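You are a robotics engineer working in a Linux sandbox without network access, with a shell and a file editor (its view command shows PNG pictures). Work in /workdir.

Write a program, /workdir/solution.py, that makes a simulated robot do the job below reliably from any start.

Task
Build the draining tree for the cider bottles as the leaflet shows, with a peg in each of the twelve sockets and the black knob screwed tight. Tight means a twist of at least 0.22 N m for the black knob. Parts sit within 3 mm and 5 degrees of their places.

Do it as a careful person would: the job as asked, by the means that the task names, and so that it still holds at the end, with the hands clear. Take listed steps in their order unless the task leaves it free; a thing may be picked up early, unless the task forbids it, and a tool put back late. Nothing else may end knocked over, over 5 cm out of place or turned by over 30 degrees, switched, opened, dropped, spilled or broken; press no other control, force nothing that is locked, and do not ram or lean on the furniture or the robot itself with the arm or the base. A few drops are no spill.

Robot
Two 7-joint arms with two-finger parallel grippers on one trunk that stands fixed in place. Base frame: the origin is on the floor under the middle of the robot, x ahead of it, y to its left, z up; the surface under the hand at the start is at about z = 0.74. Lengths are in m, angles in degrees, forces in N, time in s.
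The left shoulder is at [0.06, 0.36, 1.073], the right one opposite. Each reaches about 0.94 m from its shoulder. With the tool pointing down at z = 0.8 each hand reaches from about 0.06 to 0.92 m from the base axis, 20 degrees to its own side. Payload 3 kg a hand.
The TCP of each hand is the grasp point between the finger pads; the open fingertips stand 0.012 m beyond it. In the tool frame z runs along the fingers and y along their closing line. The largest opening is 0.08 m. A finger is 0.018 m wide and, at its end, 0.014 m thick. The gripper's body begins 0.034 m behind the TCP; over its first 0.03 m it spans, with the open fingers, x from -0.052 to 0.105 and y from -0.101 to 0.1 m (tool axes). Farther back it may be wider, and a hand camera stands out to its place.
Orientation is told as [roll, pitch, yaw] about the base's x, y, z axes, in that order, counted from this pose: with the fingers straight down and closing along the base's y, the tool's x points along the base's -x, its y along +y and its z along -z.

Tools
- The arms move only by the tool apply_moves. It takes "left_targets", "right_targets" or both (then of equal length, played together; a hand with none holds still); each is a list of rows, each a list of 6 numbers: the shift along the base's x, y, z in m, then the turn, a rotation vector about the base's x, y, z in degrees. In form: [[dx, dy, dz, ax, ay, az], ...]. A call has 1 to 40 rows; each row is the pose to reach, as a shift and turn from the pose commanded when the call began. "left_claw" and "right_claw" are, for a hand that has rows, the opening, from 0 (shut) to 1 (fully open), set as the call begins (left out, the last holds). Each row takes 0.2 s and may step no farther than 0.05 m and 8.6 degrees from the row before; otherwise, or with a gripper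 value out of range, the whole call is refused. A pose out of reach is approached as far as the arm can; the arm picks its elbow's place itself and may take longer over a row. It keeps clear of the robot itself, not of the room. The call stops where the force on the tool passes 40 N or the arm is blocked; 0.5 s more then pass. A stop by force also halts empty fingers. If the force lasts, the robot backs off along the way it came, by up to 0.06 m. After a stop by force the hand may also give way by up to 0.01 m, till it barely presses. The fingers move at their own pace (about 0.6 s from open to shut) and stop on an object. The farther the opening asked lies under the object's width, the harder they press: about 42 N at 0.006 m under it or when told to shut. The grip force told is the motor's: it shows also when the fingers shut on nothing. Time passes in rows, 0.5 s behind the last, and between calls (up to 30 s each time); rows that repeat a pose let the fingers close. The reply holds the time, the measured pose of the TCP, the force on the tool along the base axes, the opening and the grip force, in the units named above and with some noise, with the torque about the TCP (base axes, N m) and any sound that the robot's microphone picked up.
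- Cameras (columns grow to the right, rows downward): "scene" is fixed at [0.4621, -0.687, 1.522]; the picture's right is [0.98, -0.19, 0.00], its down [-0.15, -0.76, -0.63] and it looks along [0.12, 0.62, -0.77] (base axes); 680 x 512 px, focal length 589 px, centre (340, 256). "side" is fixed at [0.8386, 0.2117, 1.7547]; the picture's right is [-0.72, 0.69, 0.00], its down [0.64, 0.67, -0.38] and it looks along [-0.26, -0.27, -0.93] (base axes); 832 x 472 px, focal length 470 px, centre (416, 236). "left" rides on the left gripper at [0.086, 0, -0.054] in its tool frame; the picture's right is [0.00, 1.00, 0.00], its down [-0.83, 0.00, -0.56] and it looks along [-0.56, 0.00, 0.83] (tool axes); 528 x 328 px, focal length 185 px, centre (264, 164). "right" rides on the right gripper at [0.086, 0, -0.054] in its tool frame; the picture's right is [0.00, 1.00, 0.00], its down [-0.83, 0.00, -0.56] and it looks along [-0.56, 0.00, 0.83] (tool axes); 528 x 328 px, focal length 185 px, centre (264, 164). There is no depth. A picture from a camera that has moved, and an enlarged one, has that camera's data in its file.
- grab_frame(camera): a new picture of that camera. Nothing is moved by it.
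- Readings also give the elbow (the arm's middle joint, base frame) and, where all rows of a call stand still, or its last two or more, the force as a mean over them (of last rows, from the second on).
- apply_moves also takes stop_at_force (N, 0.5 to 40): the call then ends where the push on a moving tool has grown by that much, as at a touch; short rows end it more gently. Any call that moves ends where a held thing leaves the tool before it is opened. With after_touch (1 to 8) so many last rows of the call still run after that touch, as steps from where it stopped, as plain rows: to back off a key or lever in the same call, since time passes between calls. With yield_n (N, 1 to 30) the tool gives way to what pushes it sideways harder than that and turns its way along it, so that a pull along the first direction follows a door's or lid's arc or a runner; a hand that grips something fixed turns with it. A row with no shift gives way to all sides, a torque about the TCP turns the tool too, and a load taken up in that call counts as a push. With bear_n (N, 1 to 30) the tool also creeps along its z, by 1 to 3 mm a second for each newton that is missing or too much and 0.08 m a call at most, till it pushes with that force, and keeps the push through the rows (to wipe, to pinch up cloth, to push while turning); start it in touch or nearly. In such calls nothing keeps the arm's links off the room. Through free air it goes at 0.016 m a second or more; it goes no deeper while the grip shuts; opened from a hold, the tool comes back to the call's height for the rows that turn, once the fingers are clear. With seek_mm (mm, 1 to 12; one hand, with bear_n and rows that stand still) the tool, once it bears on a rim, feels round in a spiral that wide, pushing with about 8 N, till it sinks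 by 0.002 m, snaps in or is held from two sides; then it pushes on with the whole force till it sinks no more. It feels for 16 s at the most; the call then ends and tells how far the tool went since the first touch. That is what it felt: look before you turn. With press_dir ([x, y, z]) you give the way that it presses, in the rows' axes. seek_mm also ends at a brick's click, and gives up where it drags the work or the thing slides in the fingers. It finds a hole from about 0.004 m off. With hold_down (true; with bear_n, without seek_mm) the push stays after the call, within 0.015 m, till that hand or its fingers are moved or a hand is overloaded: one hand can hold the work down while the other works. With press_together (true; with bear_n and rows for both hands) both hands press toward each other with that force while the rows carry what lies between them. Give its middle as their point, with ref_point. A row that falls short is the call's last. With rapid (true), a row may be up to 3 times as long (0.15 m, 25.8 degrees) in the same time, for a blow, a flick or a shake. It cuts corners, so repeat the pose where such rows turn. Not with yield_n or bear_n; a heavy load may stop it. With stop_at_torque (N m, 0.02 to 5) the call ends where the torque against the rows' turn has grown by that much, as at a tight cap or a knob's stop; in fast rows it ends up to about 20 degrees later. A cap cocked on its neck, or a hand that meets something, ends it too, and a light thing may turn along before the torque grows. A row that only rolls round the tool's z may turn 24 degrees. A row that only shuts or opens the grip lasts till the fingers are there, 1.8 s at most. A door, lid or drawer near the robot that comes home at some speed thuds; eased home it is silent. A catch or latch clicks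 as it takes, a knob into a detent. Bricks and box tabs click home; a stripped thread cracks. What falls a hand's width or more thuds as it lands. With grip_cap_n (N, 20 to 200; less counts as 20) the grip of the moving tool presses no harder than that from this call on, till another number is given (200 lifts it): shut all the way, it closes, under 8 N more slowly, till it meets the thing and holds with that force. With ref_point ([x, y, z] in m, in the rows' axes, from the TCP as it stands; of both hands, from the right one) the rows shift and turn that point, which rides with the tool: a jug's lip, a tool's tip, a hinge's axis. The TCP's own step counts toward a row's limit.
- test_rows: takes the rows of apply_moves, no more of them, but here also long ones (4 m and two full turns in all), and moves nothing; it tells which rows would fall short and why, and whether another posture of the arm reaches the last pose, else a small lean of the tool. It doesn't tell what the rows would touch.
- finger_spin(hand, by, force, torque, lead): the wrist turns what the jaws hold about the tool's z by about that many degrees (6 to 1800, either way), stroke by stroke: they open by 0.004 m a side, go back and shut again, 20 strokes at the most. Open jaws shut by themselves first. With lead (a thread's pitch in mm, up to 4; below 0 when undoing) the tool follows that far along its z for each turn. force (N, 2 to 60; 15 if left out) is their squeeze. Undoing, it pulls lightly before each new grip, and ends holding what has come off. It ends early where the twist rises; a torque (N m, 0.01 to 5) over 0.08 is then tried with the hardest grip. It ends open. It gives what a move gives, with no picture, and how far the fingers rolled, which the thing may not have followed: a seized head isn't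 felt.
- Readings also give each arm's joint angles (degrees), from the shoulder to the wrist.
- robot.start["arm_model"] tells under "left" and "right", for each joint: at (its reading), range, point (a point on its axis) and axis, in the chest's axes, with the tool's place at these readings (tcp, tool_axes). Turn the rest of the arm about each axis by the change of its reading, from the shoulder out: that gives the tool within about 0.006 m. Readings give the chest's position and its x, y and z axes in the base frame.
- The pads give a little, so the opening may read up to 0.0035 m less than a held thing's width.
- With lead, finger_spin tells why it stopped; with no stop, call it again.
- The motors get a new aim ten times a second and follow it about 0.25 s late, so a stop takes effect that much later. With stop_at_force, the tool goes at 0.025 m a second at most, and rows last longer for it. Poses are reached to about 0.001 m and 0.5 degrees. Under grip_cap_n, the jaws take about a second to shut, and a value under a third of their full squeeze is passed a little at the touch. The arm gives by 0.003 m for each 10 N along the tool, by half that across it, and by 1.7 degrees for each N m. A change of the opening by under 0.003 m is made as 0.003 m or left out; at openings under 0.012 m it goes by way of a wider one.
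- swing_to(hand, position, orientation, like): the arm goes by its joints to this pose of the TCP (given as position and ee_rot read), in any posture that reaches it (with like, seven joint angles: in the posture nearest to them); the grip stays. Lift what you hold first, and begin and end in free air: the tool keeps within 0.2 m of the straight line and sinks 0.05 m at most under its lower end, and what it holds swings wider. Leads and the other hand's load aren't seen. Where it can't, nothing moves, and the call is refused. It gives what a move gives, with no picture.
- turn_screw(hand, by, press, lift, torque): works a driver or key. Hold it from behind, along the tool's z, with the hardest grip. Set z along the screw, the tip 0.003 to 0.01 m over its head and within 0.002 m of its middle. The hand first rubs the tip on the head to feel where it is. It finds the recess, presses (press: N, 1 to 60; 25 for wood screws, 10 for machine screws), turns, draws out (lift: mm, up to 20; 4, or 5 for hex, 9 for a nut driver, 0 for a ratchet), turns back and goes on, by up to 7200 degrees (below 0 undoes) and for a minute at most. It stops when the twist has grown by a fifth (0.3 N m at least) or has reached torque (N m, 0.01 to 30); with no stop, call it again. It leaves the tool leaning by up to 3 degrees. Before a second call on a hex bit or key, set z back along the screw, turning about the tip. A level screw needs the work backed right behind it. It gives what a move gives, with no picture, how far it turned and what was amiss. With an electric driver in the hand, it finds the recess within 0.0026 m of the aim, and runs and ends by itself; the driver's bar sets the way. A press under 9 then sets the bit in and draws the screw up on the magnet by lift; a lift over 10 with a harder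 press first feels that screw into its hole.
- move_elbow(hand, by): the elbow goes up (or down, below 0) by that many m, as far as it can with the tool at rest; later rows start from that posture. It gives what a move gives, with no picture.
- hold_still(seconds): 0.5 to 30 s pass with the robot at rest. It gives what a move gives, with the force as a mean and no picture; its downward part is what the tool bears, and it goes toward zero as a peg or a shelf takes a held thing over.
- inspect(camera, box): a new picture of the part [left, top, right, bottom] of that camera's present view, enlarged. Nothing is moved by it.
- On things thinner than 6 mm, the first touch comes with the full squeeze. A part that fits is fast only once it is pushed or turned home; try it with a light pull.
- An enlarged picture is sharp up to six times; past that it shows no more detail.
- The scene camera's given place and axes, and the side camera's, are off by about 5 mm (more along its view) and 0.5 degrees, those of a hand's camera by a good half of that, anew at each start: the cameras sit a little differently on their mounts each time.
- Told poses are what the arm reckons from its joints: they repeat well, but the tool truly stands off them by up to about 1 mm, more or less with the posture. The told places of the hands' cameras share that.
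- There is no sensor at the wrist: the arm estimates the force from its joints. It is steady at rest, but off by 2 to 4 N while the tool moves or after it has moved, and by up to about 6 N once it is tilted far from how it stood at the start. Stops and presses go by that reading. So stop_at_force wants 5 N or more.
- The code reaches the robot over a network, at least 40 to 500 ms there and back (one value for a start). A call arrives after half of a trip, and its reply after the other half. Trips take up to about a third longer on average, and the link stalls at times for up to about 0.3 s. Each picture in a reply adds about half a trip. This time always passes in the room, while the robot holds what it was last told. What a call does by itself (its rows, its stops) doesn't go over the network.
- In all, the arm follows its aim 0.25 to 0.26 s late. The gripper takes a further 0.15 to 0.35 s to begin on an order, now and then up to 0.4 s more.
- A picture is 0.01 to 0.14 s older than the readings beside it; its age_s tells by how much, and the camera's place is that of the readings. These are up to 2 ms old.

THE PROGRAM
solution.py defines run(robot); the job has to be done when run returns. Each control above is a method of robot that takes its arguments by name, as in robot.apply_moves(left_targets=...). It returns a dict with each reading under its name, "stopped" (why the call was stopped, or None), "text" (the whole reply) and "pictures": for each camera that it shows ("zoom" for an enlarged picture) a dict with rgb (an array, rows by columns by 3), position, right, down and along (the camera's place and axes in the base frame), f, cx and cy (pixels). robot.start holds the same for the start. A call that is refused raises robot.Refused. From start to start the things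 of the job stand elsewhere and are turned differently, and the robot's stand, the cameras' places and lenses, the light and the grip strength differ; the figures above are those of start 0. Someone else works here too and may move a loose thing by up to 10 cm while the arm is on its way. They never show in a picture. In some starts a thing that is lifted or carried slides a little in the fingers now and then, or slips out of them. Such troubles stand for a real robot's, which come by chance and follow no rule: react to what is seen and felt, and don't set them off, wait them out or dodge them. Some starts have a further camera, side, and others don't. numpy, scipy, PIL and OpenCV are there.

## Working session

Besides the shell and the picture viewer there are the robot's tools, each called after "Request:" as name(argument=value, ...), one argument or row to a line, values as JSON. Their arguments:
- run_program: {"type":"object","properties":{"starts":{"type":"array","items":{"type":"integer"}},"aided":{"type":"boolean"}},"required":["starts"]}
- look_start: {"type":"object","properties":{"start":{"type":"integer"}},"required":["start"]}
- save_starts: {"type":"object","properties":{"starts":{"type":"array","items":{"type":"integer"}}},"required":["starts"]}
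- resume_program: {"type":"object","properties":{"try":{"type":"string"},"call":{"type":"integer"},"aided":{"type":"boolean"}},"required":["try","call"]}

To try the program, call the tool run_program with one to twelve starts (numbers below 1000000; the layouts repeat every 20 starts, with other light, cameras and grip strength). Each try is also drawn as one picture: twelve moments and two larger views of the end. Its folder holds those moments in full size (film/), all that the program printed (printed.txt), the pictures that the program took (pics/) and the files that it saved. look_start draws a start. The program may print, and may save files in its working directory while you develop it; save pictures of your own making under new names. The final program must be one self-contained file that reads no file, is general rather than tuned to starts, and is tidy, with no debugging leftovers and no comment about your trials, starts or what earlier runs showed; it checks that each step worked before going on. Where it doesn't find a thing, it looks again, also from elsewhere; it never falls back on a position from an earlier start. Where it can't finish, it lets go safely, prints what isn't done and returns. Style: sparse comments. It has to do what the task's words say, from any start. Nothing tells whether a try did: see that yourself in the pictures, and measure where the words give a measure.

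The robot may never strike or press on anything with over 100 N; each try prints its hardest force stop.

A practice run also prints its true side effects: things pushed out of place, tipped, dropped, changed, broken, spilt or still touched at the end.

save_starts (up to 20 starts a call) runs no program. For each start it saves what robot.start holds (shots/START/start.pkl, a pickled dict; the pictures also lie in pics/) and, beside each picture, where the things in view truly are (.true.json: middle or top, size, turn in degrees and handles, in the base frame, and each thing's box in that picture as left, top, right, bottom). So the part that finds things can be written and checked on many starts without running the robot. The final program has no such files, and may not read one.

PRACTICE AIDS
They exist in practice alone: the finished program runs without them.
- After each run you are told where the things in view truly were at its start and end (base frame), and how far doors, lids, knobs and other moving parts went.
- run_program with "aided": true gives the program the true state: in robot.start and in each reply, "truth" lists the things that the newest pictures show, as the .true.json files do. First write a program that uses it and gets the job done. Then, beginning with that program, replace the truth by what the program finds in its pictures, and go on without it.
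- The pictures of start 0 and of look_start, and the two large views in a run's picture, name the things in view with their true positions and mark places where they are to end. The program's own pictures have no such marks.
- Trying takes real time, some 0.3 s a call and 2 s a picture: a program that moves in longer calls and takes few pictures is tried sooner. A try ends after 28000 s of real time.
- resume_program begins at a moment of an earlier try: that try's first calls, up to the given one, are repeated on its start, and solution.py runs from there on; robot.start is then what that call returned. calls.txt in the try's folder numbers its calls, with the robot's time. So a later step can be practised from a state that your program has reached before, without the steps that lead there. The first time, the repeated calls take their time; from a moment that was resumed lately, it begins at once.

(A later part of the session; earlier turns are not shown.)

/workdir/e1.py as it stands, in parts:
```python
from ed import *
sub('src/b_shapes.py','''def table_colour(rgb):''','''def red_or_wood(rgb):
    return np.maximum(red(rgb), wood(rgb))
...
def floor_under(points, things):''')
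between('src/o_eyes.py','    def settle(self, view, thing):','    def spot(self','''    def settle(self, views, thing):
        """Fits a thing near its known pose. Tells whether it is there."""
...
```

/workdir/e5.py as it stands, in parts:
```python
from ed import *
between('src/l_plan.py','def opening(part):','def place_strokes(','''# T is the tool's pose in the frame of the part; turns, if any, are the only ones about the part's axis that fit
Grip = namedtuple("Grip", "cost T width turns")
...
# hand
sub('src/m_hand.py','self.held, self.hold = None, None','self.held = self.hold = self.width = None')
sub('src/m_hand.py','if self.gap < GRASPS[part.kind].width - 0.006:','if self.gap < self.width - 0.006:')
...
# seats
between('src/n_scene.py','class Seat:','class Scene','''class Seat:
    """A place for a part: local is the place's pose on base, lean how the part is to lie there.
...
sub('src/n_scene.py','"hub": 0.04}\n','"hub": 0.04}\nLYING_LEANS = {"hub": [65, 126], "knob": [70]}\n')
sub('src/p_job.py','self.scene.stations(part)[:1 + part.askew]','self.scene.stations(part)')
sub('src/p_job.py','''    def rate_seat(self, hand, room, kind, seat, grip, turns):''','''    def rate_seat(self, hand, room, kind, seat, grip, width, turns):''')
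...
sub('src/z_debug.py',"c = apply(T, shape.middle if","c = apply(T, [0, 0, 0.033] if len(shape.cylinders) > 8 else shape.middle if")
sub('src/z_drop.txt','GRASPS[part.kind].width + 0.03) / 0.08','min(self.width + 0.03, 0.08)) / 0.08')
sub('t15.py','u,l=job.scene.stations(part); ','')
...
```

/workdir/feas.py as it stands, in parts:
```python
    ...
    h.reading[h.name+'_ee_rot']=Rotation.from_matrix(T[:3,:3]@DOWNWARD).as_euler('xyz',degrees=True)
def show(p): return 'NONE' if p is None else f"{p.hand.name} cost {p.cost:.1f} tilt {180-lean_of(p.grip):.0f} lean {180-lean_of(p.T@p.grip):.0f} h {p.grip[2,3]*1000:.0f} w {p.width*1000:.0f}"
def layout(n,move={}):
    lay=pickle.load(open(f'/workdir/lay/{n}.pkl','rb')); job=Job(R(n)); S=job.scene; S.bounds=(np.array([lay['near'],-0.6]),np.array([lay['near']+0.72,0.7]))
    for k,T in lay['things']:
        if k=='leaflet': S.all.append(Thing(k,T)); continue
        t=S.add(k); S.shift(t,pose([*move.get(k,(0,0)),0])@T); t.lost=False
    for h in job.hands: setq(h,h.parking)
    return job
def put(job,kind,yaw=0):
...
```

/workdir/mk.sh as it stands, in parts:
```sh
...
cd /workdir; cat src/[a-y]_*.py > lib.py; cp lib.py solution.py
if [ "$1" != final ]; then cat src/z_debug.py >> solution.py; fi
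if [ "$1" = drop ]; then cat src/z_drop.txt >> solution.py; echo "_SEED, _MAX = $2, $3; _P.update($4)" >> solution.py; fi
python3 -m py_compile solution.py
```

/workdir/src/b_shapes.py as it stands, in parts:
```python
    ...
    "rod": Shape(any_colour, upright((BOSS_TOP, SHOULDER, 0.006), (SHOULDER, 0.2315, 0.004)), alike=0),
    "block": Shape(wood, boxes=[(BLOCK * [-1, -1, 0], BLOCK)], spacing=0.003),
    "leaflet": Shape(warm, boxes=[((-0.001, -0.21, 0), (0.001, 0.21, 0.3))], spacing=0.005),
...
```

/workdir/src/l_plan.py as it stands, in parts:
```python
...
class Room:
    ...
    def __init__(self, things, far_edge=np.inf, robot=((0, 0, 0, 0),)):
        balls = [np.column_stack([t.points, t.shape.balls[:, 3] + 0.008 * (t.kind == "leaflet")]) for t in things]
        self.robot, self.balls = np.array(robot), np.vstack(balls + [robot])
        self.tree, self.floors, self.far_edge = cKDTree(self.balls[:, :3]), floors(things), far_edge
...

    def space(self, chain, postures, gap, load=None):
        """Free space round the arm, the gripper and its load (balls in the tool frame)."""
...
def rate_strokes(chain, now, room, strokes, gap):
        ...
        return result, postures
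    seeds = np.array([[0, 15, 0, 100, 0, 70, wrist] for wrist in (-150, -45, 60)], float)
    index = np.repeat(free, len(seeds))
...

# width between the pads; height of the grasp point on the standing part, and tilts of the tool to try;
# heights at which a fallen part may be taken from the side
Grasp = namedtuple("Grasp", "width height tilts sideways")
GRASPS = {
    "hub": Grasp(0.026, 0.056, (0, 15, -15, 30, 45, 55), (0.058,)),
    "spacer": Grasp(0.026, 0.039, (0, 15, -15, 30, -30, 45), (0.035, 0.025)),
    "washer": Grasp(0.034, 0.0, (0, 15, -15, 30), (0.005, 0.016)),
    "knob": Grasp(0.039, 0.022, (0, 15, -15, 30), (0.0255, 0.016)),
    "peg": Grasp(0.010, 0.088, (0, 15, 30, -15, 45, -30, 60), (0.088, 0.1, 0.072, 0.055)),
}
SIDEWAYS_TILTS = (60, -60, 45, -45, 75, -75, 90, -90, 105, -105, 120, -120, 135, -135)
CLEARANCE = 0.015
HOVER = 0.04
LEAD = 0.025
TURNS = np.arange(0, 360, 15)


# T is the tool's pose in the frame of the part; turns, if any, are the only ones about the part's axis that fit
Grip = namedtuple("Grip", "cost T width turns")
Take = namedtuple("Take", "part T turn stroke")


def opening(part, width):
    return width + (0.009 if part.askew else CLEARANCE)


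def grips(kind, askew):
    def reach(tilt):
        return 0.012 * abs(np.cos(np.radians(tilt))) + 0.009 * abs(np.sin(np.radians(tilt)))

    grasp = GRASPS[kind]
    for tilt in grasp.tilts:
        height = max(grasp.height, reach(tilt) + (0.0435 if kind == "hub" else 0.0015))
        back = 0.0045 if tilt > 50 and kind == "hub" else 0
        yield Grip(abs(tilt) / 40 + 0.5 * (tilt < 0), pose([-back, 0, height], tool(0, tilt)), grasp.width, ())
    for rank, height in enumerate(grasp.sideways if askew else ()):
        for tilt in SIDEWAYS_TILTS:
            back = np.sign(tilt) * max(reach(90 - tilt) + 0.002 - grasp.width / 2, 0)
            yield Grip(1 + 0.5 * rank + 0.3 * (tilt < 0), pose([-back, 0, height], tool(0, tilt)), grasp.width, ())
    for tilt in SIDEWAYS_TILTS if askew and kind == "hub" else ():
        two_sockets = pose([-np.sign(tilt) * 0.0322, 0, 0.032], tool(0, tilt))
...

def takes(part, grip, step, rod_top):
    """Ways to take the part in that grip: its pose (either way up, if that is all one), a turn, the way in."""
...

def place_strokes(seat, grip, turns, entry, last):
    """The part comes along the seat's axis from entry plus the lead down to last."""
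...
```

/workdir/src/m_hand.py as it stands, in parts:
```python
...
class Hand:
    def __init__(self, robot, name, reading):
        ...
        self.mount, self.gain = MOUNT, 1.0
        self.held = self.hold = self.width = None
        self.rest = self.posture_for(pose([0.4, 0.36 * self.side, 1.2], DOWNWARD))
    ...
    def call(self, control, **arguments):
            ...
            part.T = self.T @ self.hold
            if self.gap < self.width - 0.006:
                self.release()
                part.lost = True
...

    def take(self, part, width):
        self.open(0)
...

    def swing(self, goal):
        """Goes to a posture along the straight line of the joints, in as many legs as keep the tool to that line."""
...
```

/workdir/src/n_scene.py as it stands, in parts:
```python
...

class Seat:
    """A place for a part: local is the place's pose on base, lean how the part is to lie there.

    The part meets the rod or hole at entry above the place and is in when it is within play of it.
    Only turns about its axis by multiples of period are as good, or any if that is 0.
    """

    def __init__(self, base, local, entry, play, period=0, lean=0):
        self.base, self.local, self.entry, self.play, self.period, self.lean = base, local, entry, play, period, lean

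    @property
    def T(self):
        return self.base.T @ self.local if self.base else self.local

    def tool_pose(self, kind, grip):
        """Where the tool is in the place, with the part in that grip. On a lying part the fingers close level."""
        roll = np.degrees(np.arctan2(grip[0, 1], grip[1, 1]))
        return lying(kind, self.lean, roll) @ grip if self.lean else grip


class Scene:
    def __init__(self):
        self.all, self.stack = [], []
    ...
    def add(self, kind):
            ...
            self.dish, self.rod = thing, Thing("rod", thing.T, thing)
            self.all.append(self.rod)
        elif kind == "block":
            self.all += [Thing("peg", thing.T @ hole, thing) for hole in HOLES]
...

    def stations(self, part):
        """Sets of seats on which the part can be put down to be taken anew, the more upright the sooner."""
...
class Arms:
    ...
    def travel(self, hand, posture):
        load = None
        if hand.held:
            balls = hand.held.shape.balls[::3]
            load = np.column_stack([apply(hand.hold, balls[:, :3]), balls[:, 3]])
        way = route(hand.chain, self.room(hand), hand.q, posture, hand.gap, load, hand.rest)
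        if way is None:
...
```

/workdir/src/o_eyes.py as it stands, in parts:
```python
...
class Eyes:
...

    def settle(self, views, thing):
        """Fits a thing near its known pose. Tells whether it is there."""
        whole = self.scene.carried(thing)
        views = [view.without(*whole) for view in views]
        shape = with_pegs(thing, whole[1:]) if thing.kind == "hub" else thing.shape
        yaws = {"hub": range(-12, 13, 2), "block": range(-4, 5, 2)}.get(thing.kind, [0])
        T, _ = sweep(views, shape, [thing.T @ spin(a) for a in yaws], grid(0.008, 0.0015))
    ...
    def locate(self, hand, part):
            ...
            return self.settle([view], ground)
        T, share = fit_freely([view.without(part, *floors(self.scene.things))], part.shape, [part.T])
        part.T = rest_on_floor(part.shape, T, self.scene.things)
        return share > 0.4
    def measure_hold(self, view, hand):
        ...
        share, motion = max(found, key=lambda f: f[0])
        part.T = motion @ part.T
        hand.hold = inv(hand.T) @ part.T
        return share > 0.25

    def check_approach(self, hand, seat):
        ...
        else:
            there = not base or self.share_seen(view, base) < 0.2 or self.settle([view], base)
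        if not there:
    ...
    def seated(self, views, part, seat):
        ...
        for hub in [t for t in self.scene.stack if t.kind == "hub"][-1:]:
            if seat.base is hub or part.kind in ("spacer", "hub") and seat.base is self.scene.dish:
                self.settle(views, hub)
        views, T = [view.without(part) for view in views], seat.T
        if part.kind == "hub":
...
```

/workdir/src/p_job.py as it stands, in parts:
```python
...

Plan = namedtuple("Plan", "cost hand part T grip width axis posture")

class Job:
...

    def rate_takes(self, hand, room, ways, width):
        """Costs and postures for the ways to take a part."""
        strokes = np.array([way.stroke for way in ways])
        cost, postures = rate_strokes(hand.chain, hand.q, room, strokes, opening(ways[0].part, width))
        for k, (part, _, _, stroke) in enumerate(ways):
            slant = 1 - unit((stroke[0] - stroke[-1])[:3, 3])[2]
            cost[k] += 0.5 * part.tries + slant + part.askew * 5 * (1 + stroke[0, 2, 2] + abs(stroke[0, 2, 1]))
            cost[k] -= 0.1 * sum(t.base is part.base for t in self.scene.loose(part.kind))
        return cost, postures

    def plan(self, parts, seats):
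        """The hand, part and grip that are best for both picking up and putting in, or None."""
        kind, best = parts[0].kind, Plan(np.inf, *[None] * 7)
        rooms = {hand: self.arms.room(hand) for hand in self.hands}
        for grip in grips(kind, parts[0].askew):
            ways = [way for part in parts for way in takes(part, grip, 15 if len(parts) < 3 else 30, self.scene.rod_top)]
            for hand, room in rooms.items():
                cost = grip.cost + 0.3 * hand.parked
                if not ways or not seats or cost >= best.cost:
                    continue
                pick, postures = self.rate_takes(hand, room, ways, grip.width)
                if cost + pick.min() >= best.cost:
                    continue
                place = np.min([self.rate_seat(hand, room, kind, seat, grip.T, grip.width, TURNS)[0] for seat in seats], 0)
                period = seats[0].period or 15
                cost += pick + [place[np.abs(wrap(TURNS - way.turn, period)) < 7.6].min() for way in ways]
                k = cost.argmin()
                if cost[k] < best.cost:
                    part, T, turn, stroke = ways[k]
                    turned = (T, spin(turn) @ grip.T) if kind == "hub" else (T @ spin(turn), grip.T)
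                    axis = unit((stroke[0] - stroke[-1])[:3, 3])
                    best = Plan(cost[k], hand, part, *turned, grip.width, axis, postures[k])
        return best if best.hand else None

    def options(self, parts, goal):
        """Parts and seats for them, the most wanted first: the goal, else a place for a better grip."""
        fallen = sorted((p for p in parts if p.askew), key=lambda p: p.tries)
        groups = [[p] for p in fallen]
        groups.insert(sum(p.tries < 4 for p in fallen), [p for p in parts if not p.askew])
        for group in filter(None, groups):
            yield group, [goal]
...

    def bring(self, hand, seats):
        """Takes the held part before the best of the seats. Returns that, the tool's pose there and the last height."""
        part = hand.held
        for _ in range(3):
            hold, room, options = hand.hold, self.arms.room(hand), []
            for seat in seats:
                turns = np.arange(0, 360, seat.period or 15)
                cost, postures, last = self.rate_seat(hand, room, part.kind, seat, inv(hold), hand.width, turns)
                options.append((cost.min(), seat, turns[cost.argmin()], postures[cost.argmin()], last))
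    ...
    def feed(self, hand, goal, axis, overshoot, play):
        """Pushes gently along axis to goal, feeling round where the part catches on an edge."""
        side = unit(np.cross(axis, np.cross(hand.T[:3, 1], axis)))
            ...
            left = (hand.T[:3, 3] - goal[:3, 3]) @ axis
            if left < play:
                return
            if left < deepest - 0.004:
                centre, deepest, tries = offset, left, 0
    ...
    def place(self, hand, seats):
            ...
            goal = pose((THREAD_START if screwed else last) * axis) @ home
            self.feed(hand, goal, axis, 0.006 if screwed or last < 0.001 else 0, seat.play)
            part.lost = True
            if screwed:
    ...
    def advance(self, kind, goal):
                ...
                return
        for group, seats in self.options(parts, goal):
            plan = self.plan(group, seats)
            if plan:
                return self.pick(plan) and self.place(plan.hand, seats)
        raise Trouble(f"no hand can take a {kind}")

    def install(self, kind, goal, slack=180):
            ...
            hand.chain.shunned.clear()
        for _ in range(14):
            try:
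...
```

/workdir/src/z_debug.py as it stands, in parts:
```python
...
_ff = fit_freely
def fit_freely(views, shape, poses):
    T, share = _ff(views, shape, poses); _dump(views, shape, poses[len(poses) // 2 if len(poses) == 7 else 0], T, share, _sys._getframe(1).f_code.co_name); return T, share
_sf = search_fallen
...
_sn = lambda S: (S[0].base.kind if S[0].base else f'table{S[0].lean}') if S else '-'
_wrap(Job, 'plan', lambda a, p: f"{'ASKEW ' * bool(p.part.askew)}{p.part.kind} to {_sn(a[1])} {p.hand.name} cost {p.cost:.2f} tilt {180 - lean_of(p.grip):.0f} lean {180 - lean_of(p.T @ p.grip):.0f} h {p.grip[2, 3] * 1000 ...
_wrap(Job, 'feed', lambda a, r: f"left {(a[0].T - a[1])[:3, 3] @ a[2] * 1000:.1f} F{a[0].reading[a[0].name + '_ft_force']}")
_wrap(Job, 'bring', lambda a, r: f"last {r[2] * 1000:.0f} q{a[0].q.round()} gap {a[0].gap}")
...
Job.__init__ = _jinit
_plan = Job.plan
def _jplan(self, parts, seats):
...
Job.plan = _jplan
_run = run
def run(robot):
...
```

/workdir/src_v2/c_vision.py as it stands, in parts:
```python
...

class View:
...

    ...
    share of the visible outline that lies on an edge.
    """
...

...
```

```bash
cd /workdir && cp -r src src_v3 && python3 - <<'E'
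from ed import *
sub('src/c_vision.py','''    sigma tells how far they may shift (m) and turn (degrees). Returns the motion and the
    share of the visible outline that lies on an edge.
    """
    def motion(z):
        return frame @ pose(z[:3] * sigma[:3], rot(z[3:] * sigma[3:])) @ inv(frame)

    sigma, z = np.array(sigma, float), np.zeros(6)
    for reach in reaches:
        M, nudged = motion(z), [motion(z + 1e-3 * e) for e in np.eye(6)]
''','''    sigma tells how far they may shift (m) and turn (degrees). All edges may also seem a little wider
    or narrower. Returns the motion and the share of the visible outline that lies on an edge.
    """
    def motion(z):
        return frame @ pose(z[:3] * sigma[:3], rot(z[3:] * sigma[3:])) @ inv(frame)

    sigma, z = np.array(sigma, float), np.zeros(6)
    for reach in reaches:
        M, nudged = motion(z), [motion(z + 1e-3 * e) for e in np.eye(6)]
''')
sub('src/c_vision.py','''        step = np.zeros(6)
''','''        J, z, step = np.column_stack([J, np.full(len(J), EDGE_BIAS)]), np.append(z, 0), np.zeros(7)
''')
sub('src/c_vision.py',"+ np.eye(6), J.T","+ np.eye(7), J.T")
sub('src/c_vision.py',"        z = z + step\n","        z = (z + step)[:6]\n")
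sub('src/c_vision.py',"class View:","EDGE_BIAS = 0.5\n\n\nclass View:")
E
export OMP_NUM_THREADS=1 OPENBLAS_NUM_THREADS=1; ./mk.sh; python3 t18.py
cat > t19.py <<'E'
from t18 import *
for who,name,sig in (('settle','hub',[0.003,0.003,1e-6,0.2,0.2,5]),('locate','peg',None),('locate','hub',None),('measure_hold','hub',None),('measure_hold','spacer',None),('measure_rod','rod',None)):
    C=list(cases('runs/02[05]_*',who,name))[:70]
    for b in (1e-6,0.5,1.0):
        L.EDGE_BIAS=b; E=[]
        for c in C:
            sh=SHAPES[name]; T=c['Ts'][0]
            if who=='measure_hold': M,s=fit(c['views'],[(sh,T)],[0.0015,0.0004,0.0015,0.3,1.5,0.3],c['frame'])
            elif who=='locate': M,s=fit(c['views'],[(sh,T)],LOOSELY,pose(apply(T,sh.middle)))
            else: M,s=fit(c['views'],[(sh,T)],c['sigma'],c['frame'])
            p=apply(M@T,[0,0,0.033] if name=='hub' else [0,0,0.116] if name=='rod' else sh.middle); t=c['truth'] if name!='rod' else c['truth']+apply(c['T'],[0,0,0.116])-apply(c['T'],sh.middle)
            E.append([s,norm(p-t)*1000])
        print(who,name,len(C),b,np.percentile(E,[10,50,90],axis=0).T.ravel())
E
python3 t19.py
```

```text
0 135 prior med [ 0.57 -0.26 -0.03] p90 [1.54 1.08 0.88] fit med [ 0.89 -0.24  0.01 -0.19] p90 [1.69 1.   1.14 0.49]
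8 18 prior med [ 0.44 -0.14 -0.16] p90 [1.36 0.89 0.78] fit med [ 0.7  -0.3  -0.15 -0.24] p90 [1.48 0.84 1.17 0.54]
22 7 prior med [ 0.16 -0.15  0.03] p90 [1.87 0.66 0.48] fit med [ 0.69 -0.14 -0.22 -0.14] p90 [1.46 0.78 0.93 0.62]
50 13 prior med [ 1.2  -0.18  0.45] p90 [2.43 0.66 1.25] fit med [ 0.71 -0.26 -0.12 -0.04] p90 [2.74 0.76 3.89 0.71]
[[74.8 -0.  -0.6  0.8  0.8 -0.6  0.2  0.2]
 [90.1  0.2 -0.1  1.2  0.3 -0.2 -2.2  0.1]
 [89.9 -0.4 -0.7  0.2 -0.2 -0.8 -0.1 -0. ]
 [60.1  1.8  0.   0.4 -0.1  0.1  1.   0.3]
 [59.6  0.6 -0.6  0.7  0.3 -1.   1.   0.1]
 [59.8  1.2 -0.2  0.2  0.7 -0.4  0.4 -0.1]
 [75.2  0.9  0.1  0.7  0.1 -0.2  0.4  0. ]
 [60.2  1.2 -0.2  0.4  1.6 -0.1 -4.9 -0.6]
 [59.5  1.9 -0.7 -4.4  2.9 -0.7 -4.3 -0.5]
 [59.7  1.3  0.7  0.6  3.1  0.2 -1.4 -1.2]
 [58.4  2.6 -0.5 -1.3  2.1 -0.3 -0.8 -0.2]
 [58.2  3.8  0.5 -0.8  1.5  0.6 -0.4  0.7]
 [75.  -0.5 -0.7  1.  -0.8 -0.5  0.6 -0.2]]
settle hub 70 1e-06 [0.69 0.8  0.88 0.44 1.01 1.94]
settle hub 70 0.5 [0.77 0.87 0.95 0.6  1.07 1.95]
settle hub 70 1.0 [0.78 0.88 0.95 0.63 1.07 2.01]
locate peg 7 1e-06 [0.92 0.97 1.   1.05 1.38 1.59]
locate peg 7 0.5 [0.92 0.99 1.   0.28 0.86 1.23]
locate peg 7 1.0 [0.92 0.99 1.   0.39 0.88 1.27]
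locate hub 5 1e-06 [0.84 0.92 0.95 0.86 2.11 2.5 ]
locate hub 5 0.5 [0.85 0.92 0.94 0.89 2.08 2.43]
locate hub 5 1.0 [0.86 0.92 0.94 0.87 2.07 2.43]
measure_hold hub 32 1e-06 [0.75 0.88 0.93 0.75 1.26 2.29]
measure_hold hub 32 0.5 [0.74 0.88 0.93 0.76 1.24 2.16]
measure_hold hub 32 1.0 [0.74 0.88 0.93 0.76 1.28 2.1 ]
measure_hold spacer 17 1e-06 [0.81 0.95 1.   1.12 1.71 2.7 ]
measure_hold spacer 17 0.5 [0.84 0.95 1.   1.08 1.63 2.6 ]
measure_hold spacer 17 1.0 [0.85 0.96 1.   1.06 1.51 2.46]
measure_rod rod 70 1e-06 [0.69 0.9  0.97 0.32 0.78 1.2 ]
measure_rod rod 70 0.5 [0.7  0.91 0.97 0.34 0.8  1.2 ]
measure_rod rod 70 1.0 [0.7  0.92 0.97 0.34 0.82 1.2 ]
```

```bash
cd /workdir && python3 - <<'E'
from ed import *
# shapes
sub('src/b_shapes.py','''    "block": Shape(wood,''','''    "boss": Shape(enamel, upright((DISH_FLOOR, BOSS_TOP, 0.018))),
    "block": Shape(wood,''')
sub('src/b_shapes.py','''    @property
    def middle(self):
        return apply(self.T, self.shape.middle)
''','''    @property
    def middle(self):
        return apply(self.T, self.shape.middle)

    def balls_at(self, T):
        return np.column_stack([apply(T, self.shape.balls[:, :3]), self.shape.balls[:, 3]])
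''')
sub('src/n_scene.py','''            self.all.append(self.rod)
''','''            self.all += [self.rod, Thing("boss", thing.T, thing)]
''')
# fallen
sub('src/d_fallen.py','''NARROWLY = ''','''CLOSELY = [0.002, 0.002, 0.002, 0.6, 0.6, 0.6]
NARROWLY = ''')
sub('src/d_fallen.py','def fit_freely(views, shape, poses):','def fit_freely(views, shape, poses, sigma=LOOSELY):')
sub('src/d_fallen.py','T = fit(views, [(shape, T)], LOOSELY, pose','T = fit(views, [(shape, T)], sigma, pose')
# plan
sub('src/l_plan.py','''        balls = [np.column_stack([t.points, t.shape.balls[:, 3] + 0.008 * (t.kind == "leaflet")]) for t in things]
''','''        balls = [t.balls_at(t.T) + [0, 0, 0, 0.008 * (t.kind == "leaflet")] for t in things]
''')
between('src/l_plan.py','    def space(self, chain','    seeds = np.array','''    def load_space(self, poses, load):
        """Free space round balls that ride with the tool."""
        return self.around(load[:, :3] @ poses[:, :3, :3].swapaxes(1, 2) + poses[:, None, :3, 3], load[:, 3])

    def space(self, chain, postures, gap, load=None):
        """Free space round the arm, the gripper and its load."""
        poses, joints, _ = chain.forward(postures)
        free = np.minimum(np.minimum(*self.tool_space(poses, gap)), self.around(link_balls(joints), LINK_RADIUS))
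        return free if load is None else np.minimum(free, self.load_space(poses, load))


def rate_strokes(chain, now, room, strokes, gap):
    """Cost of each straight stroke (a row of tool poses), and the posture in which to begin it."""
    count, steps = strokes.shape[:2]
    result, postures = np.full(count, np.inf), np.zeros((count, 7))
    cost, free = np.zeros(count), np.arange(count)
    for k in reversed(range(steps)):
        fingers, body = room.tool_space(strokes[free, k], gap)
        cost[free] = np.maximum(cost[free], 150 * np.maximum(0.015 - body, 0) + 300 * np.maximum(0.005 - fingers, 0))
        free = free[(fingers > 0.001) & (body > 0.0025)]
        if len(free) == 0:
            return result, postures
''')
between('src/l_plan.py','# width between the pads','def place_strokes','''# width between the pads; height of the grasp point on the standing part, and tilts of the tool to try;
# heights at which a fallen part may be taken from the side, and heights at which it may just be pinched
Grasp = namedtuple("Grasp", "width height tilts sideways pinched")
GRASPS = {
    "hub": Grasp(0.026, 0.056, (0, 15, -15, 30, 45, 55), (0.058,), (0.058, 0.008)),
    "spacer": Grasp(0.026, 0.039, (0, 15, -15, 30, -30, 45), (0.035, 0.025), (0.0225, 0.01, 0.035)),
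    "washer": Grasp(0.034, 0.0, (0, 15, -15, 30), (0.005, 0.016), (0.005,)),
    "knob": Grasp(0.039, 0.022, (0, 15, -15, 30), (0.0255, 0.016), (0.022,)),
    "peg": Grasp(0.010, 0.088, (0, 15, 30, -15, 45, -30, 60), (0.088, 0.1, 0.072, 0.055), np.linspace(0.01, 0.1, 7)),
}
SIDEWAYS_TILTS = (60, -60, 45, -45, 75, -75, 90, -90, 105, -105, 120, -120, 135, -135)
PINCH_TILTS = (0, 15, -15, 25, -25, 35, -35, 45, -45, 50, 55)
CLEARANCE = 0.015
SHUT = 0.005
HOVER = 0.04
LEAD = 0.025
TURNS = np.arange(0, 360, 15)

# T is the tool's pose in the frame of the part, or None for a mere pinch, in which the part may turn;
# turns, if any, are the only ones about the part's axis that fit
Grip = namedtuple("Grip", "cost T width turns")
Take = namedtuple("Take", "part T turn stroke")


def opening(part, width):
    return width + (0.009 if part.askew else CLEARANCE)


def tip_depth(tilt):
    """How far the tilted fingers reach below the grasp point."""
    return 0.012 * abs(np.cos(np.radians(tilt))) + 0.009 * abs(np.sin(np.radians(tilt)))


def squared(hold):
    """A part's pose in the tool frame once the pads have turned it flat and brought it to their middle."""
    turn = Rotation.align_vectors(hold[:3, 2] * [1, 1e-6, 1], hold[:3, 2])[0].as_matrix()
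    hold = pose(R=turn) @ hold
    return pose([0, -hold[1, 3], 0]) @ hold


def grips(kind, askew):
    grasp = GRASPS[kind]
    for tilt in grasp.tilts:
        height = max(grasp.height, tip_depth(tilt) + (0.0435 if kind == "hub" else 0.0015))
        back = 0.0045 if tilt > 50 and kind == "hub" else 0
        yield Grip(abs(tilt) / 40 + 0.5 * (tilt < 0), pose([-back, 0, height], tool(0, tilt)), grasp.width, ())
    for rank, height in enumerate(grasp.sideways if askew else ()):
        for tilt in SIDEWAYS_TILTS:
            back = np.sign(tilt) * max(tip_depth(90 - tilt) + 0.002 - grasp.width / 2, 0)
            yield Grip(1 + 0.5 * rank + 0.3 * (tilt < 0), pose([-back, 0, height], tool(0, tilt)), grasp.width, ())
    for tilt in SIDEWAYS_TILTS if askew and kind == "hub" else ():
        two_sockets = pose([-np.sign(tilt) * 0.0322, 0, 0.032], tool(0, tilt))
        yield Grip(3, two_sockets, 0.052, np.arange(30, 360, 60))


def approaches(part, goal, rod_top):
    """Strokes that end at goal: from above, and for a fallen part also along the fingers."""
    on_rod = norm((part.middle - rod_top)[:2]) < 0.01
    top = max(TABLE + 0.15 - goal[2, 3], HOVER + 0.01, on_rod * (rod_top[2] + LEAD - part.points[:, 2].min()))
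    for axis in [UP, -goal[:3, 2]] if part.askew and not on_rod and lean_of(goal) < 170 else [UP]:
        yield along(axis, np.linspace(top, 0, 11 if part.askew else 5)) @ goal


def takes(part, grip, step, rod_top):
    """Ways to take the part in that grip: its pose (either way up, if that is all one), a turn, the way in."""
    ends = [part.T]
    if part.kind in ("peg", "spacer", "washer"):
        ends.append(part.T @ pose(2 * part.shape.middle, rot([180, 0, 0])))
    for T in ends:
        steepest = (5 < lean_of(T) < 175) * np.degrees(np.arctan2(T[2, 1], T[2, 0]))
        for turn in grip.turns if len(grip.turns) else steepest + np.arange(0, 360, step):
            goal = T @ spin(turn) @ grip.T
            if goal[2, 2] < -0.49 and abs(goal[2, 1]) < 0.4:
                yield from (Take(part, T, turn, stroke) for stroke in approaches(part, goal, rod_top))


def proper_choices(parts, rod_top):
    for grip in grips(parts[0].kind, parts[0].askew):
        yield grip, [way for part in parts for way in takes(part, grip, 15 if len(parts) < 3 else 30, rod_top)]


def pinch_choices(part, rod_top, things):
    """Any way to get the fingers round a fallen part, just to move it elsewhere."""
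    grasp = GRASPS[part.kind]
    centres = apply(part.T, np.outer(grasp.pinched, UP))
    for tilt in PINCH_TILTS:
        heights = np.maximum(centres[:, 2], floor_under(centres, things) + tip_depth(tilt) + 0.002)
        goals = [pose([*c[:2], z], tool(heading, tilt)) for c, z in zip(centres, heights) for heading in range(0, 360, 10)]
        ways = [Take(part, part.T, 0, stroke) for goal in goals for stroke in approaches(part, goal, rod_top)]
        for extra in (0, 0.011, 0.022):
            yield Grip(150 * extra, None, grasp.width + extra, ()), ways


''')
# hand
sub('src/m_hand.py','self.held = self.hold = self.width = None','self.held = self.hold = self.taken_at = None')
sub('src/m_hand.py','''            if self.gap < self.width - 0.006:
''','''            if self.gap < SHUT or "left the tool" in (reply["stopped"] or ""):
''')
between('src/m_hand.py','    def take(self','    def swing(self','''    def take(self, part, grip):
        self.open(0)
        if not (SHUT if grip.T is None else grip.width - 0.005) < self.gap < grip.width + 0.004:
            self.open(opening(part, grip.width))
            part.lost = True
            raise Trouble(f"the fingers didn't shut on the {part.kind}")
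        hold = inv(self.T) @ part.T
        flat = grip.T is not None or abs(self.gap - GRASPS[part.kind].width) < 0.004
        self.held, self.hold, self.taken_at = part, squared(hold) if flat else hold, part.T
        part.base, part.askew = None, True

    def release(self):
        self.held = None
        self.open(self.gap + CLEARANCE)

''')
# scene
between('src/n_scene.py','class Seat:','class Scene:','''class Seat:
    """A place for a part: local is the place's pose on base; lean and roll tell how the part is to lie there.

    The part meets the rod or hole at entry above the place and is in when it is within play of it.
    Only turns about its axis by multiples of period are as good, or any if that is 0.
    """

    def __init__(self, base, local, entry=0.01, play=0.03, period=0, lean=0, roll=None):
        self.base, self.local, self.entry, self.play = base, local, entry, play
        self.period, self.lean, self.roll = period, lean, roll

    @property
    def T(self):
        return self.base.T @ self.local if self.base else self.local

    def tool_pose(self, kind, grip):
        """Where the tool is in the place, with the part in that grip. With no roll given, the fingers close level."""
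        roll = np.degrees(np.arctan2(grip[0, 1], grip[1, 1])) if self.roll is None else self.roll
        return lying(kind, self.lean, roll) @ grip if self.lean else grip


''')
between('src/n_scene.py','    def stations(self','\n\n# -----','''    def stations(self, part, before=None):
        """Sets of seats on which the part can be put down to be taken anew: upright, lying, or as it lay before."""
        spots = list(self.free_spots(part))
        yield self.empty_holes(part) if part.kind == "peg" else [Seat(None, T) for T in spots]
        for lean in LYING_LEANS.get(part.kind, [90]) if part.askew else []:
            yield [Seat(None, T, lean=side * lean) for T in spots for side in (1, -1)]
        if before is not None:
            roll = np.degrees(np.arctan2(before[2, 1], -before[2, 0]))
            yield [Seat(None, rise(0.003) @ T, 0.03, 0.06, lean=lean_of(before), roll=roll) for T in spots]
''')
sub('src/n_scene.py','''        load = None
        if hand.held:
            balls = hand.held.shape.balls[::3]
            load = np.column_stack([apply(hand.hold, balls[:, :3]), balls[:, 3]])
''','''        load = hand.held.balls_at(hand.hold)[::3] if hand.held else None
''')
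# eyes
sub('src/o_eyes.py','''    def settle(self, views, thing):
        """Fits a thing near its known pose. Tells whether it is there."""
        whole = self.scene.carried(thing)
        views = [view.without(*whole) for view in views]
        shape = with_pegs(thing, whole[1:]) if thing.kind == "hub" else thing.shape
''','''    def settle(self, views, thing, shape=None):
        """Fits a thing near its known pose. Tells whether it is there."""
        views, shape = [view.without(*self.scene.carried(thing)) for view in views], shape or thing.shape
''')
sub('src/o_eyes.py','''part.shape, [part.T])
        part.T = rest''','''part.shape, [part.T], CLOSELY)
        part.T = rest''')
sub('src/o_eyes.py','''        part.T = motion @ part.T
        hand.hold = inv(hand.T) @ part.T
''','''        if share > 0.25:
            part.T = motion @ part.T
            hand.hold = inv(hand.T) @ part.T
''')
sub('src/o_eyes.py','self.share_seen(view, base) < 0.2 or','self.share_seen(view, base) < 0.5 or')
sub('src/o_eyes.py','''            if seat.base is hub or part.kind in ("spacer", "hub") and seat.base is self.scene.dish:
                self.settle(views, hub)
''','''            if seat.base is hub:
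                self.settle(views, hub)
            elif part.kind in ("spacer", "hub") and seat.base is self.scene.dish:
                self.settle(views, hub, with_pegs(hub, self.scene.carried(hub)[1:]))
''')
# job
sub('src/p_job.py','"cost hand part T grip width axis posture"','"cost hand grip way posture"')
between('src/p_job.py','    def rate_takes(self','    def bring(self','''    def rate_takes(self, hand, room, ways, width):
        """Costs and postures for the ways to take a part."""
        strokes, first = np.array([way.stroke for way in ways]), ways[0].part
        cost, postures = rate_strokes(hand.chain, hand.q, room, strokes, opening(first, width))
        others = Room([t for t in self.scene.things if t is not first]) if first.askew else None
        for k in np.flatnonzero(np.isfinite(cost)):
            part, T, _, stroke = ways[k]
            cost[k] += 0.5 * part.tries - 0.1 * sum(t.base is part.base for t in self.scene.loose(part.kind))
            if part.askew:
                hold = inv(stroke[-1]) @ T
                load = part.balls_at(squared(hold) if part.kind == "peg" else hold)[::2]
                cost[k] += 1000 * max(-0.001 - others.load_space(stroke, load).min(), 0)
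                cost[k] += 1 - direction(stroke)[2] + 5 * (1 + stroke[0, 2, 2] + abs(stroke[0, 2, 1]))
        return cost, postures

    def plan(self, choices, seats):
        """The hand, grip and way that are best for picking up and then reaching one of the seats, or None."""
        best, rooms = Plan(np.inf, *[None] * 4), {hand: self.arms.room(hand) for hand in self.hands}
        for grip, ways in choices:
            for hand, room in rooms.items():
                if not ways or grip.cost >= best.cost:
                    continue
                cost, postures = self.rate_takes(hand, room, ways, grip.width)
                cost += grip.cost + 0.3 * hand.parked
                if seats and cost.min() < best.cost:
                    kind, period = ways[0].part.kind, seats[0].period or 15
                    place = np.min([self.rate_seat(hand, room, kind, s, grip.T, grip.width, TURNS)[0] for s in seats], 0)
                    cost += [place[np.abs(wrap(TURNS - way.turn, period)) < 7.6].min() for way in ways]
                k = cost.argmin()
                if cost[k] < best.cost:
                    best = Plan(cost[k], hand, grip, ways[k], postures[k])
        return best if best.hand else None

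    def options(self, parts, goal):
        """Choices of grips and the seats for them, the most wanted first: the goal, else a place for a better grip."""
        scene = self.scene
        fallen = sorted((p for p in parts if p.askew), key=lambda p: p.tries)
        groups = [[p] for p in fallen]
        groups.insert(sum(p.tries < 4 for p in fallen), [p for p in parts if not p.askew])
        for group in filter(None, groups):
            yield proper_choices(group, scene.rod_top), [goal]
            for part in [p for p in group if not p.base]:
                for seats in filter(None, scene.stations(part)):
                    yield proper_choices([part], scene.rod_top), seats
                yield pinch_choices(part, scene.rod_top, scene.things), []
                part.tries += 4

    # ---- picking up and putting in

    def pick(self, plan):
        """Takes the planned part. Returns False if it turns out to be elsewhere."""
        hand, (part, T, turn, stroke) = plan.hand, plan.way
        part.T = T if part.kind == "hub" else T @ spin(turn)
        part.tries += 1
        grip, axis = inv(part.T) @ stroke[-1], direction(stroke)
        self.arms.go(hand, plan.posture)
        hand.open(opening(part, plan.grip.width))
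        if self.eyes.notice_moves(hand):
            return False
        start = hand.T
        try:
            hand.move(pose(HOVER * axis) @ part.T @ grip)
            if self.eyes.locate(hand, part):
                goal = part.T @ grip
                hand.slide(pose(-0.003 * part.askew * axis) @ goal, axis, 10)
                if (hand.T - goal)[:3, 3] @ axis > 0.003:
                    part.lost = part.askew
                    raise Trouble(f"the fingers met something on their way to the {part.kind}")
                hand.take(part, plan.grip)
        finally:
            hand.move(pose((start - hand.T)[:3, 3] @ axis * axis) @ hand.T)
        if not hand.held and part.askew:
            part.lost = True
        elif not hand.held:
            self.eyes.find(part.base or part)
        return bool(hand.held)

''')
sub('src/l_plan.py','def takes(part,','''def direction(stroke):
    return unit((stroke[0] - stroke[-1])[:3, 3])


def takes(part,''')
sub('src/p_job.py','inv(hold), hand.width, turns)','inv(hold), hand.gap, turns)')
sub('src/p_job.py','''            if left < play:
                return
''','''            if left < play:
                return left
''')
sub('src/p_job.py','''where the part catches on an edge."""''','''where the part catches on an edge. Returns what is left."""''')
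sub('src/p_job.py','''            self.feed(hand, goal, axis, 0.006 if screwed or last < 0.001 else 0, seat.play)
''','''            if self.feed(hand, goal, axis, 0.011 if screwed or last < 0.001 else 0, seat.play) < -0.009 and seat.base:
                raise Trouble(f"the {part.kind} has missed its place")
''')
sub('src/p_job.py','''        part = hand.held
        for seats in (*self.scene.stations(part), [Seat(None, T, 0.03, 0.06) for T in self.scene.free_spots(part)]):
''','''        for seats in self.scene.stations(hand.held, hand.taken_at):
''')
sub('src/p_job.py','''        for group, seats in self.options(parts, goal):
            plan = self.plan(group, seats)
            if plan:
                return self.pick(plan) and self.place(plan.hand, seats)
''','''        for choices, seats in self.options(parts, goal):
            plan = self.plan(choices, seats)
            if plan:
                return self.pick(plan) and seats and self.place(plan.hand, seats)
''')
sub('src/p_job.py','for _ in range(14):','for _ in range(20):')
# debug layer
between('src/z_debug.py',"_wrap(Job, 'plan'","_wrap(Job, 'feed'",'''def _ps(a, p):
    if not p: return f'NONE to {_sn(a[1])}'
    G = inv(p.way.T) @ p.way.stroke[-1]; part = p.way.part
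    return f"{'ASKEW ' * bool(part.askew)}{part.kind} to {_sn(a[1])} {p.hand.name} cost {p.cost:.2f} tilt {180 - lean_of(G):.0f} lean {180 - lean_of(p.way.stroke[-1]):.0f} h {G[2, 3] * 1000:.0f} w {p.grip.width * 1000:.0f} at{part.T[:3, 3] * 1000} q{p.posture.round()}"
_wrap(Job, 'plan', _ps)
''')
between('src/z_debug.py',"_plan = Job.plan","_run = run",'''_opt = Job.options
def _jopt(self, parts, goal):
    fallen = [p for p in parts if p.askew]
    if fallen:
        A = self.scene.all; _pickle.dump(dict(all=[(t.kind, t.T, A.index(t.base) if t.base else None, t.askew, t.lost) for t in A], part=A.index(fallen[0]), bounds=self.scene.bounds, q=[h.q for h in self.hands],
            seat=(A.index(goal.base), goal.local, goal.entry, goal.play, goal.period)), open(f'plan{_CALLS[0]}.pkl', 'wb'))
    return _opt(self, parts, goal)
Job.options = _jopt
''')
sub('src/z_debug.py','''def fit_freely(views, shape, poses):
    T, share = _ff(views, shape, poses);''','''def fit_freely(views, shape, poses, *a):
    T, share = _ff(views, shape, poses, *a);''')
sub('src/z_drop.txt','self.width + 0.03','self.gap + 0.03')
sub('feas.py',"def show(p): return 'NONE' if p is None else f\"{p.hand.name} cost {p.cost:.1f} tilt {180-lean_of(p.grip):.0f} lean {180-lean_of(p.T@p.grip):.0f} h {p.grip[2,3]*1000:.0f} w {p.width*1000:.0f}\"",
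'''def show(p):
    if p is None: return 'NONE'
    G=inv(p.way.T)@p.way.stroke[-1]; return f"{p.hand.name} cost {p.cost:.1f} tilt {180-lean_of(G):.0f} lean {180-lean_of(p.way.stroke[-1]):.0f} h {G[2,3]*1000:.0f} w {p.grip.width*1000:.0f}"
def first(job,part,goal):
    for i,(c,s) in enumerate(job.options([part],goal)):
        p=job.plan(c,s)
        if p: return ('pinch' if not s else i),p
    return 'none',None''')
between('t16.py',"        for i,s in enumerate","        C[i]+=1","""        i,p=first(job,part,goal)
        if not p: bad.append(seed)
        elif p.cost>12: i=f'{i}!'
""")
open('/workdir/t15.py','w').write('''from feas import *
import glob,time
for f in sorted(sum([glob.glob(a) for a in sys.argv[1:]],[])):
    job,part,goal=load(f); t=time.time(); i,p=first(job,part,goal)
    print(f[5:],part.kind,f'L{lean_of(part.T):.0f}',(part.middle*1000).round(),'r',round(norm((part.middle-job.scene.dish.T[:3,3])[:2])*1000),i,show(p),f'{time.time()-t:.0f}s',flush=True)
''')
E
export OMP_NUM_THREADS=1 OPENBLAS_NUM_THREADS=1; ./mk.sh; python3 t15.py runs/025_start2/plan238.pkl runs/025_start3/plan249.pkl runs/025_start5/plan246.pkl runs/025_start6/plan238.pkl 'runs/025_start7/plan*.pkl' & python3 mock.py 1; wait
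```

```text
025_start2/plan238.pkl spacer L0 [658.  40. 770.] r 55 0 left cost 6.4 tilt 45 lean 45 h 35 w 26 3s
025_start3/plan249.pkl washer L0 [609.  68. 753.] r 78 pinch right cost 4.3 tilt 45 lean 45 h 17 w 34 11s
025_start5/plan246.pkl knob L180 [526. 105. 765.] r 70 3 left cost 6.2 tilt 135 lean 45 h 16 w 39 5s
025_start6/plan238.pkl knob L180 [318. -73. 757.] r 173 3 left cost 5.5 tilt 135 lean 45 h 16 w 39 4s
025_start7/plan185.pkl peg L113 [424. -82. 765.] r 120 0 right cost 2.8 tilt 60 lean 7 h 88 w 10 6s
025_start7/plan237.pkl peg L105 [441. -36. 766.] r 95 0 right cost 2.1 tilt 60 lean 15 h 88 w 10 5s
025_start7/plan333.pkl peg L90 [358.  53. 745.] r 201 0 right cost 3.9 tilt 75 lean 15 h 100 w 10 10s
1  hub spacer hub washer knob pegs [6, 6] stagger 0.0 t=484 [484|343] real 95 cpu 95
```

```bash
cd /workdir && ls && wc -l src/* && cat mk.sh
```

```text
__pycache__
b_fall.py
b_fall2.py
b_fall3.py
b_hold.py
b_hold2.py
bench.py
crop.py
dbg.py
e1.py
e2.py
e3.py
e4.py
e5.py
ed.py
ex
exp_drop.py
feas.py
knobfit.py
lay
lg.sh
lib.py
mk
mk.sh
mock.py
mont.py
pics
rect.py
rt.py
runs
sh.py
shots
solution.py
src
src_v1
src_v2
src_v3
start0
t1.py
t10.py
t11.py
t12.py
t13.py
t14.py
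t15.py
t16.py
t17.py
t18.py
t19.py
t2.py
t3.py
t4.py
t5.py
t6.py
t7.py
t8.py
t9.py
v
v1.png
v1.py
v2.png
   79 src/a_math.py
  250 src/b_shapes.py
  256 src/c_vision.py
  117 src/d_fallen.py
   74 src/k_kin.py
  239 src/l_plan.py
  148 src/m_hand.py
  148 src/n_scene.py
  300 src/o_eyes.py
  276 src/p_job.py
  112 src/z_debug.py
   26 src/z_drop.txt
 2025 total
#!/bin/bash
# mk.sh [final | drop SEED MAX 'dict of chances']
cd /workdir; cat src/[a-y]_*.py > lib.py; cp lib.py solution.py
if [ "$1" != final ]; then cat src/z_debug.py >> solution.py; fi
if [ "$1" = drop ]; then cat src/z_drop.txt >> solution.py; echo "_SEED, _MAX = $2, $3; _P.update($4)" >> solution.py; fi
python3 -m py_compile solution.py
```

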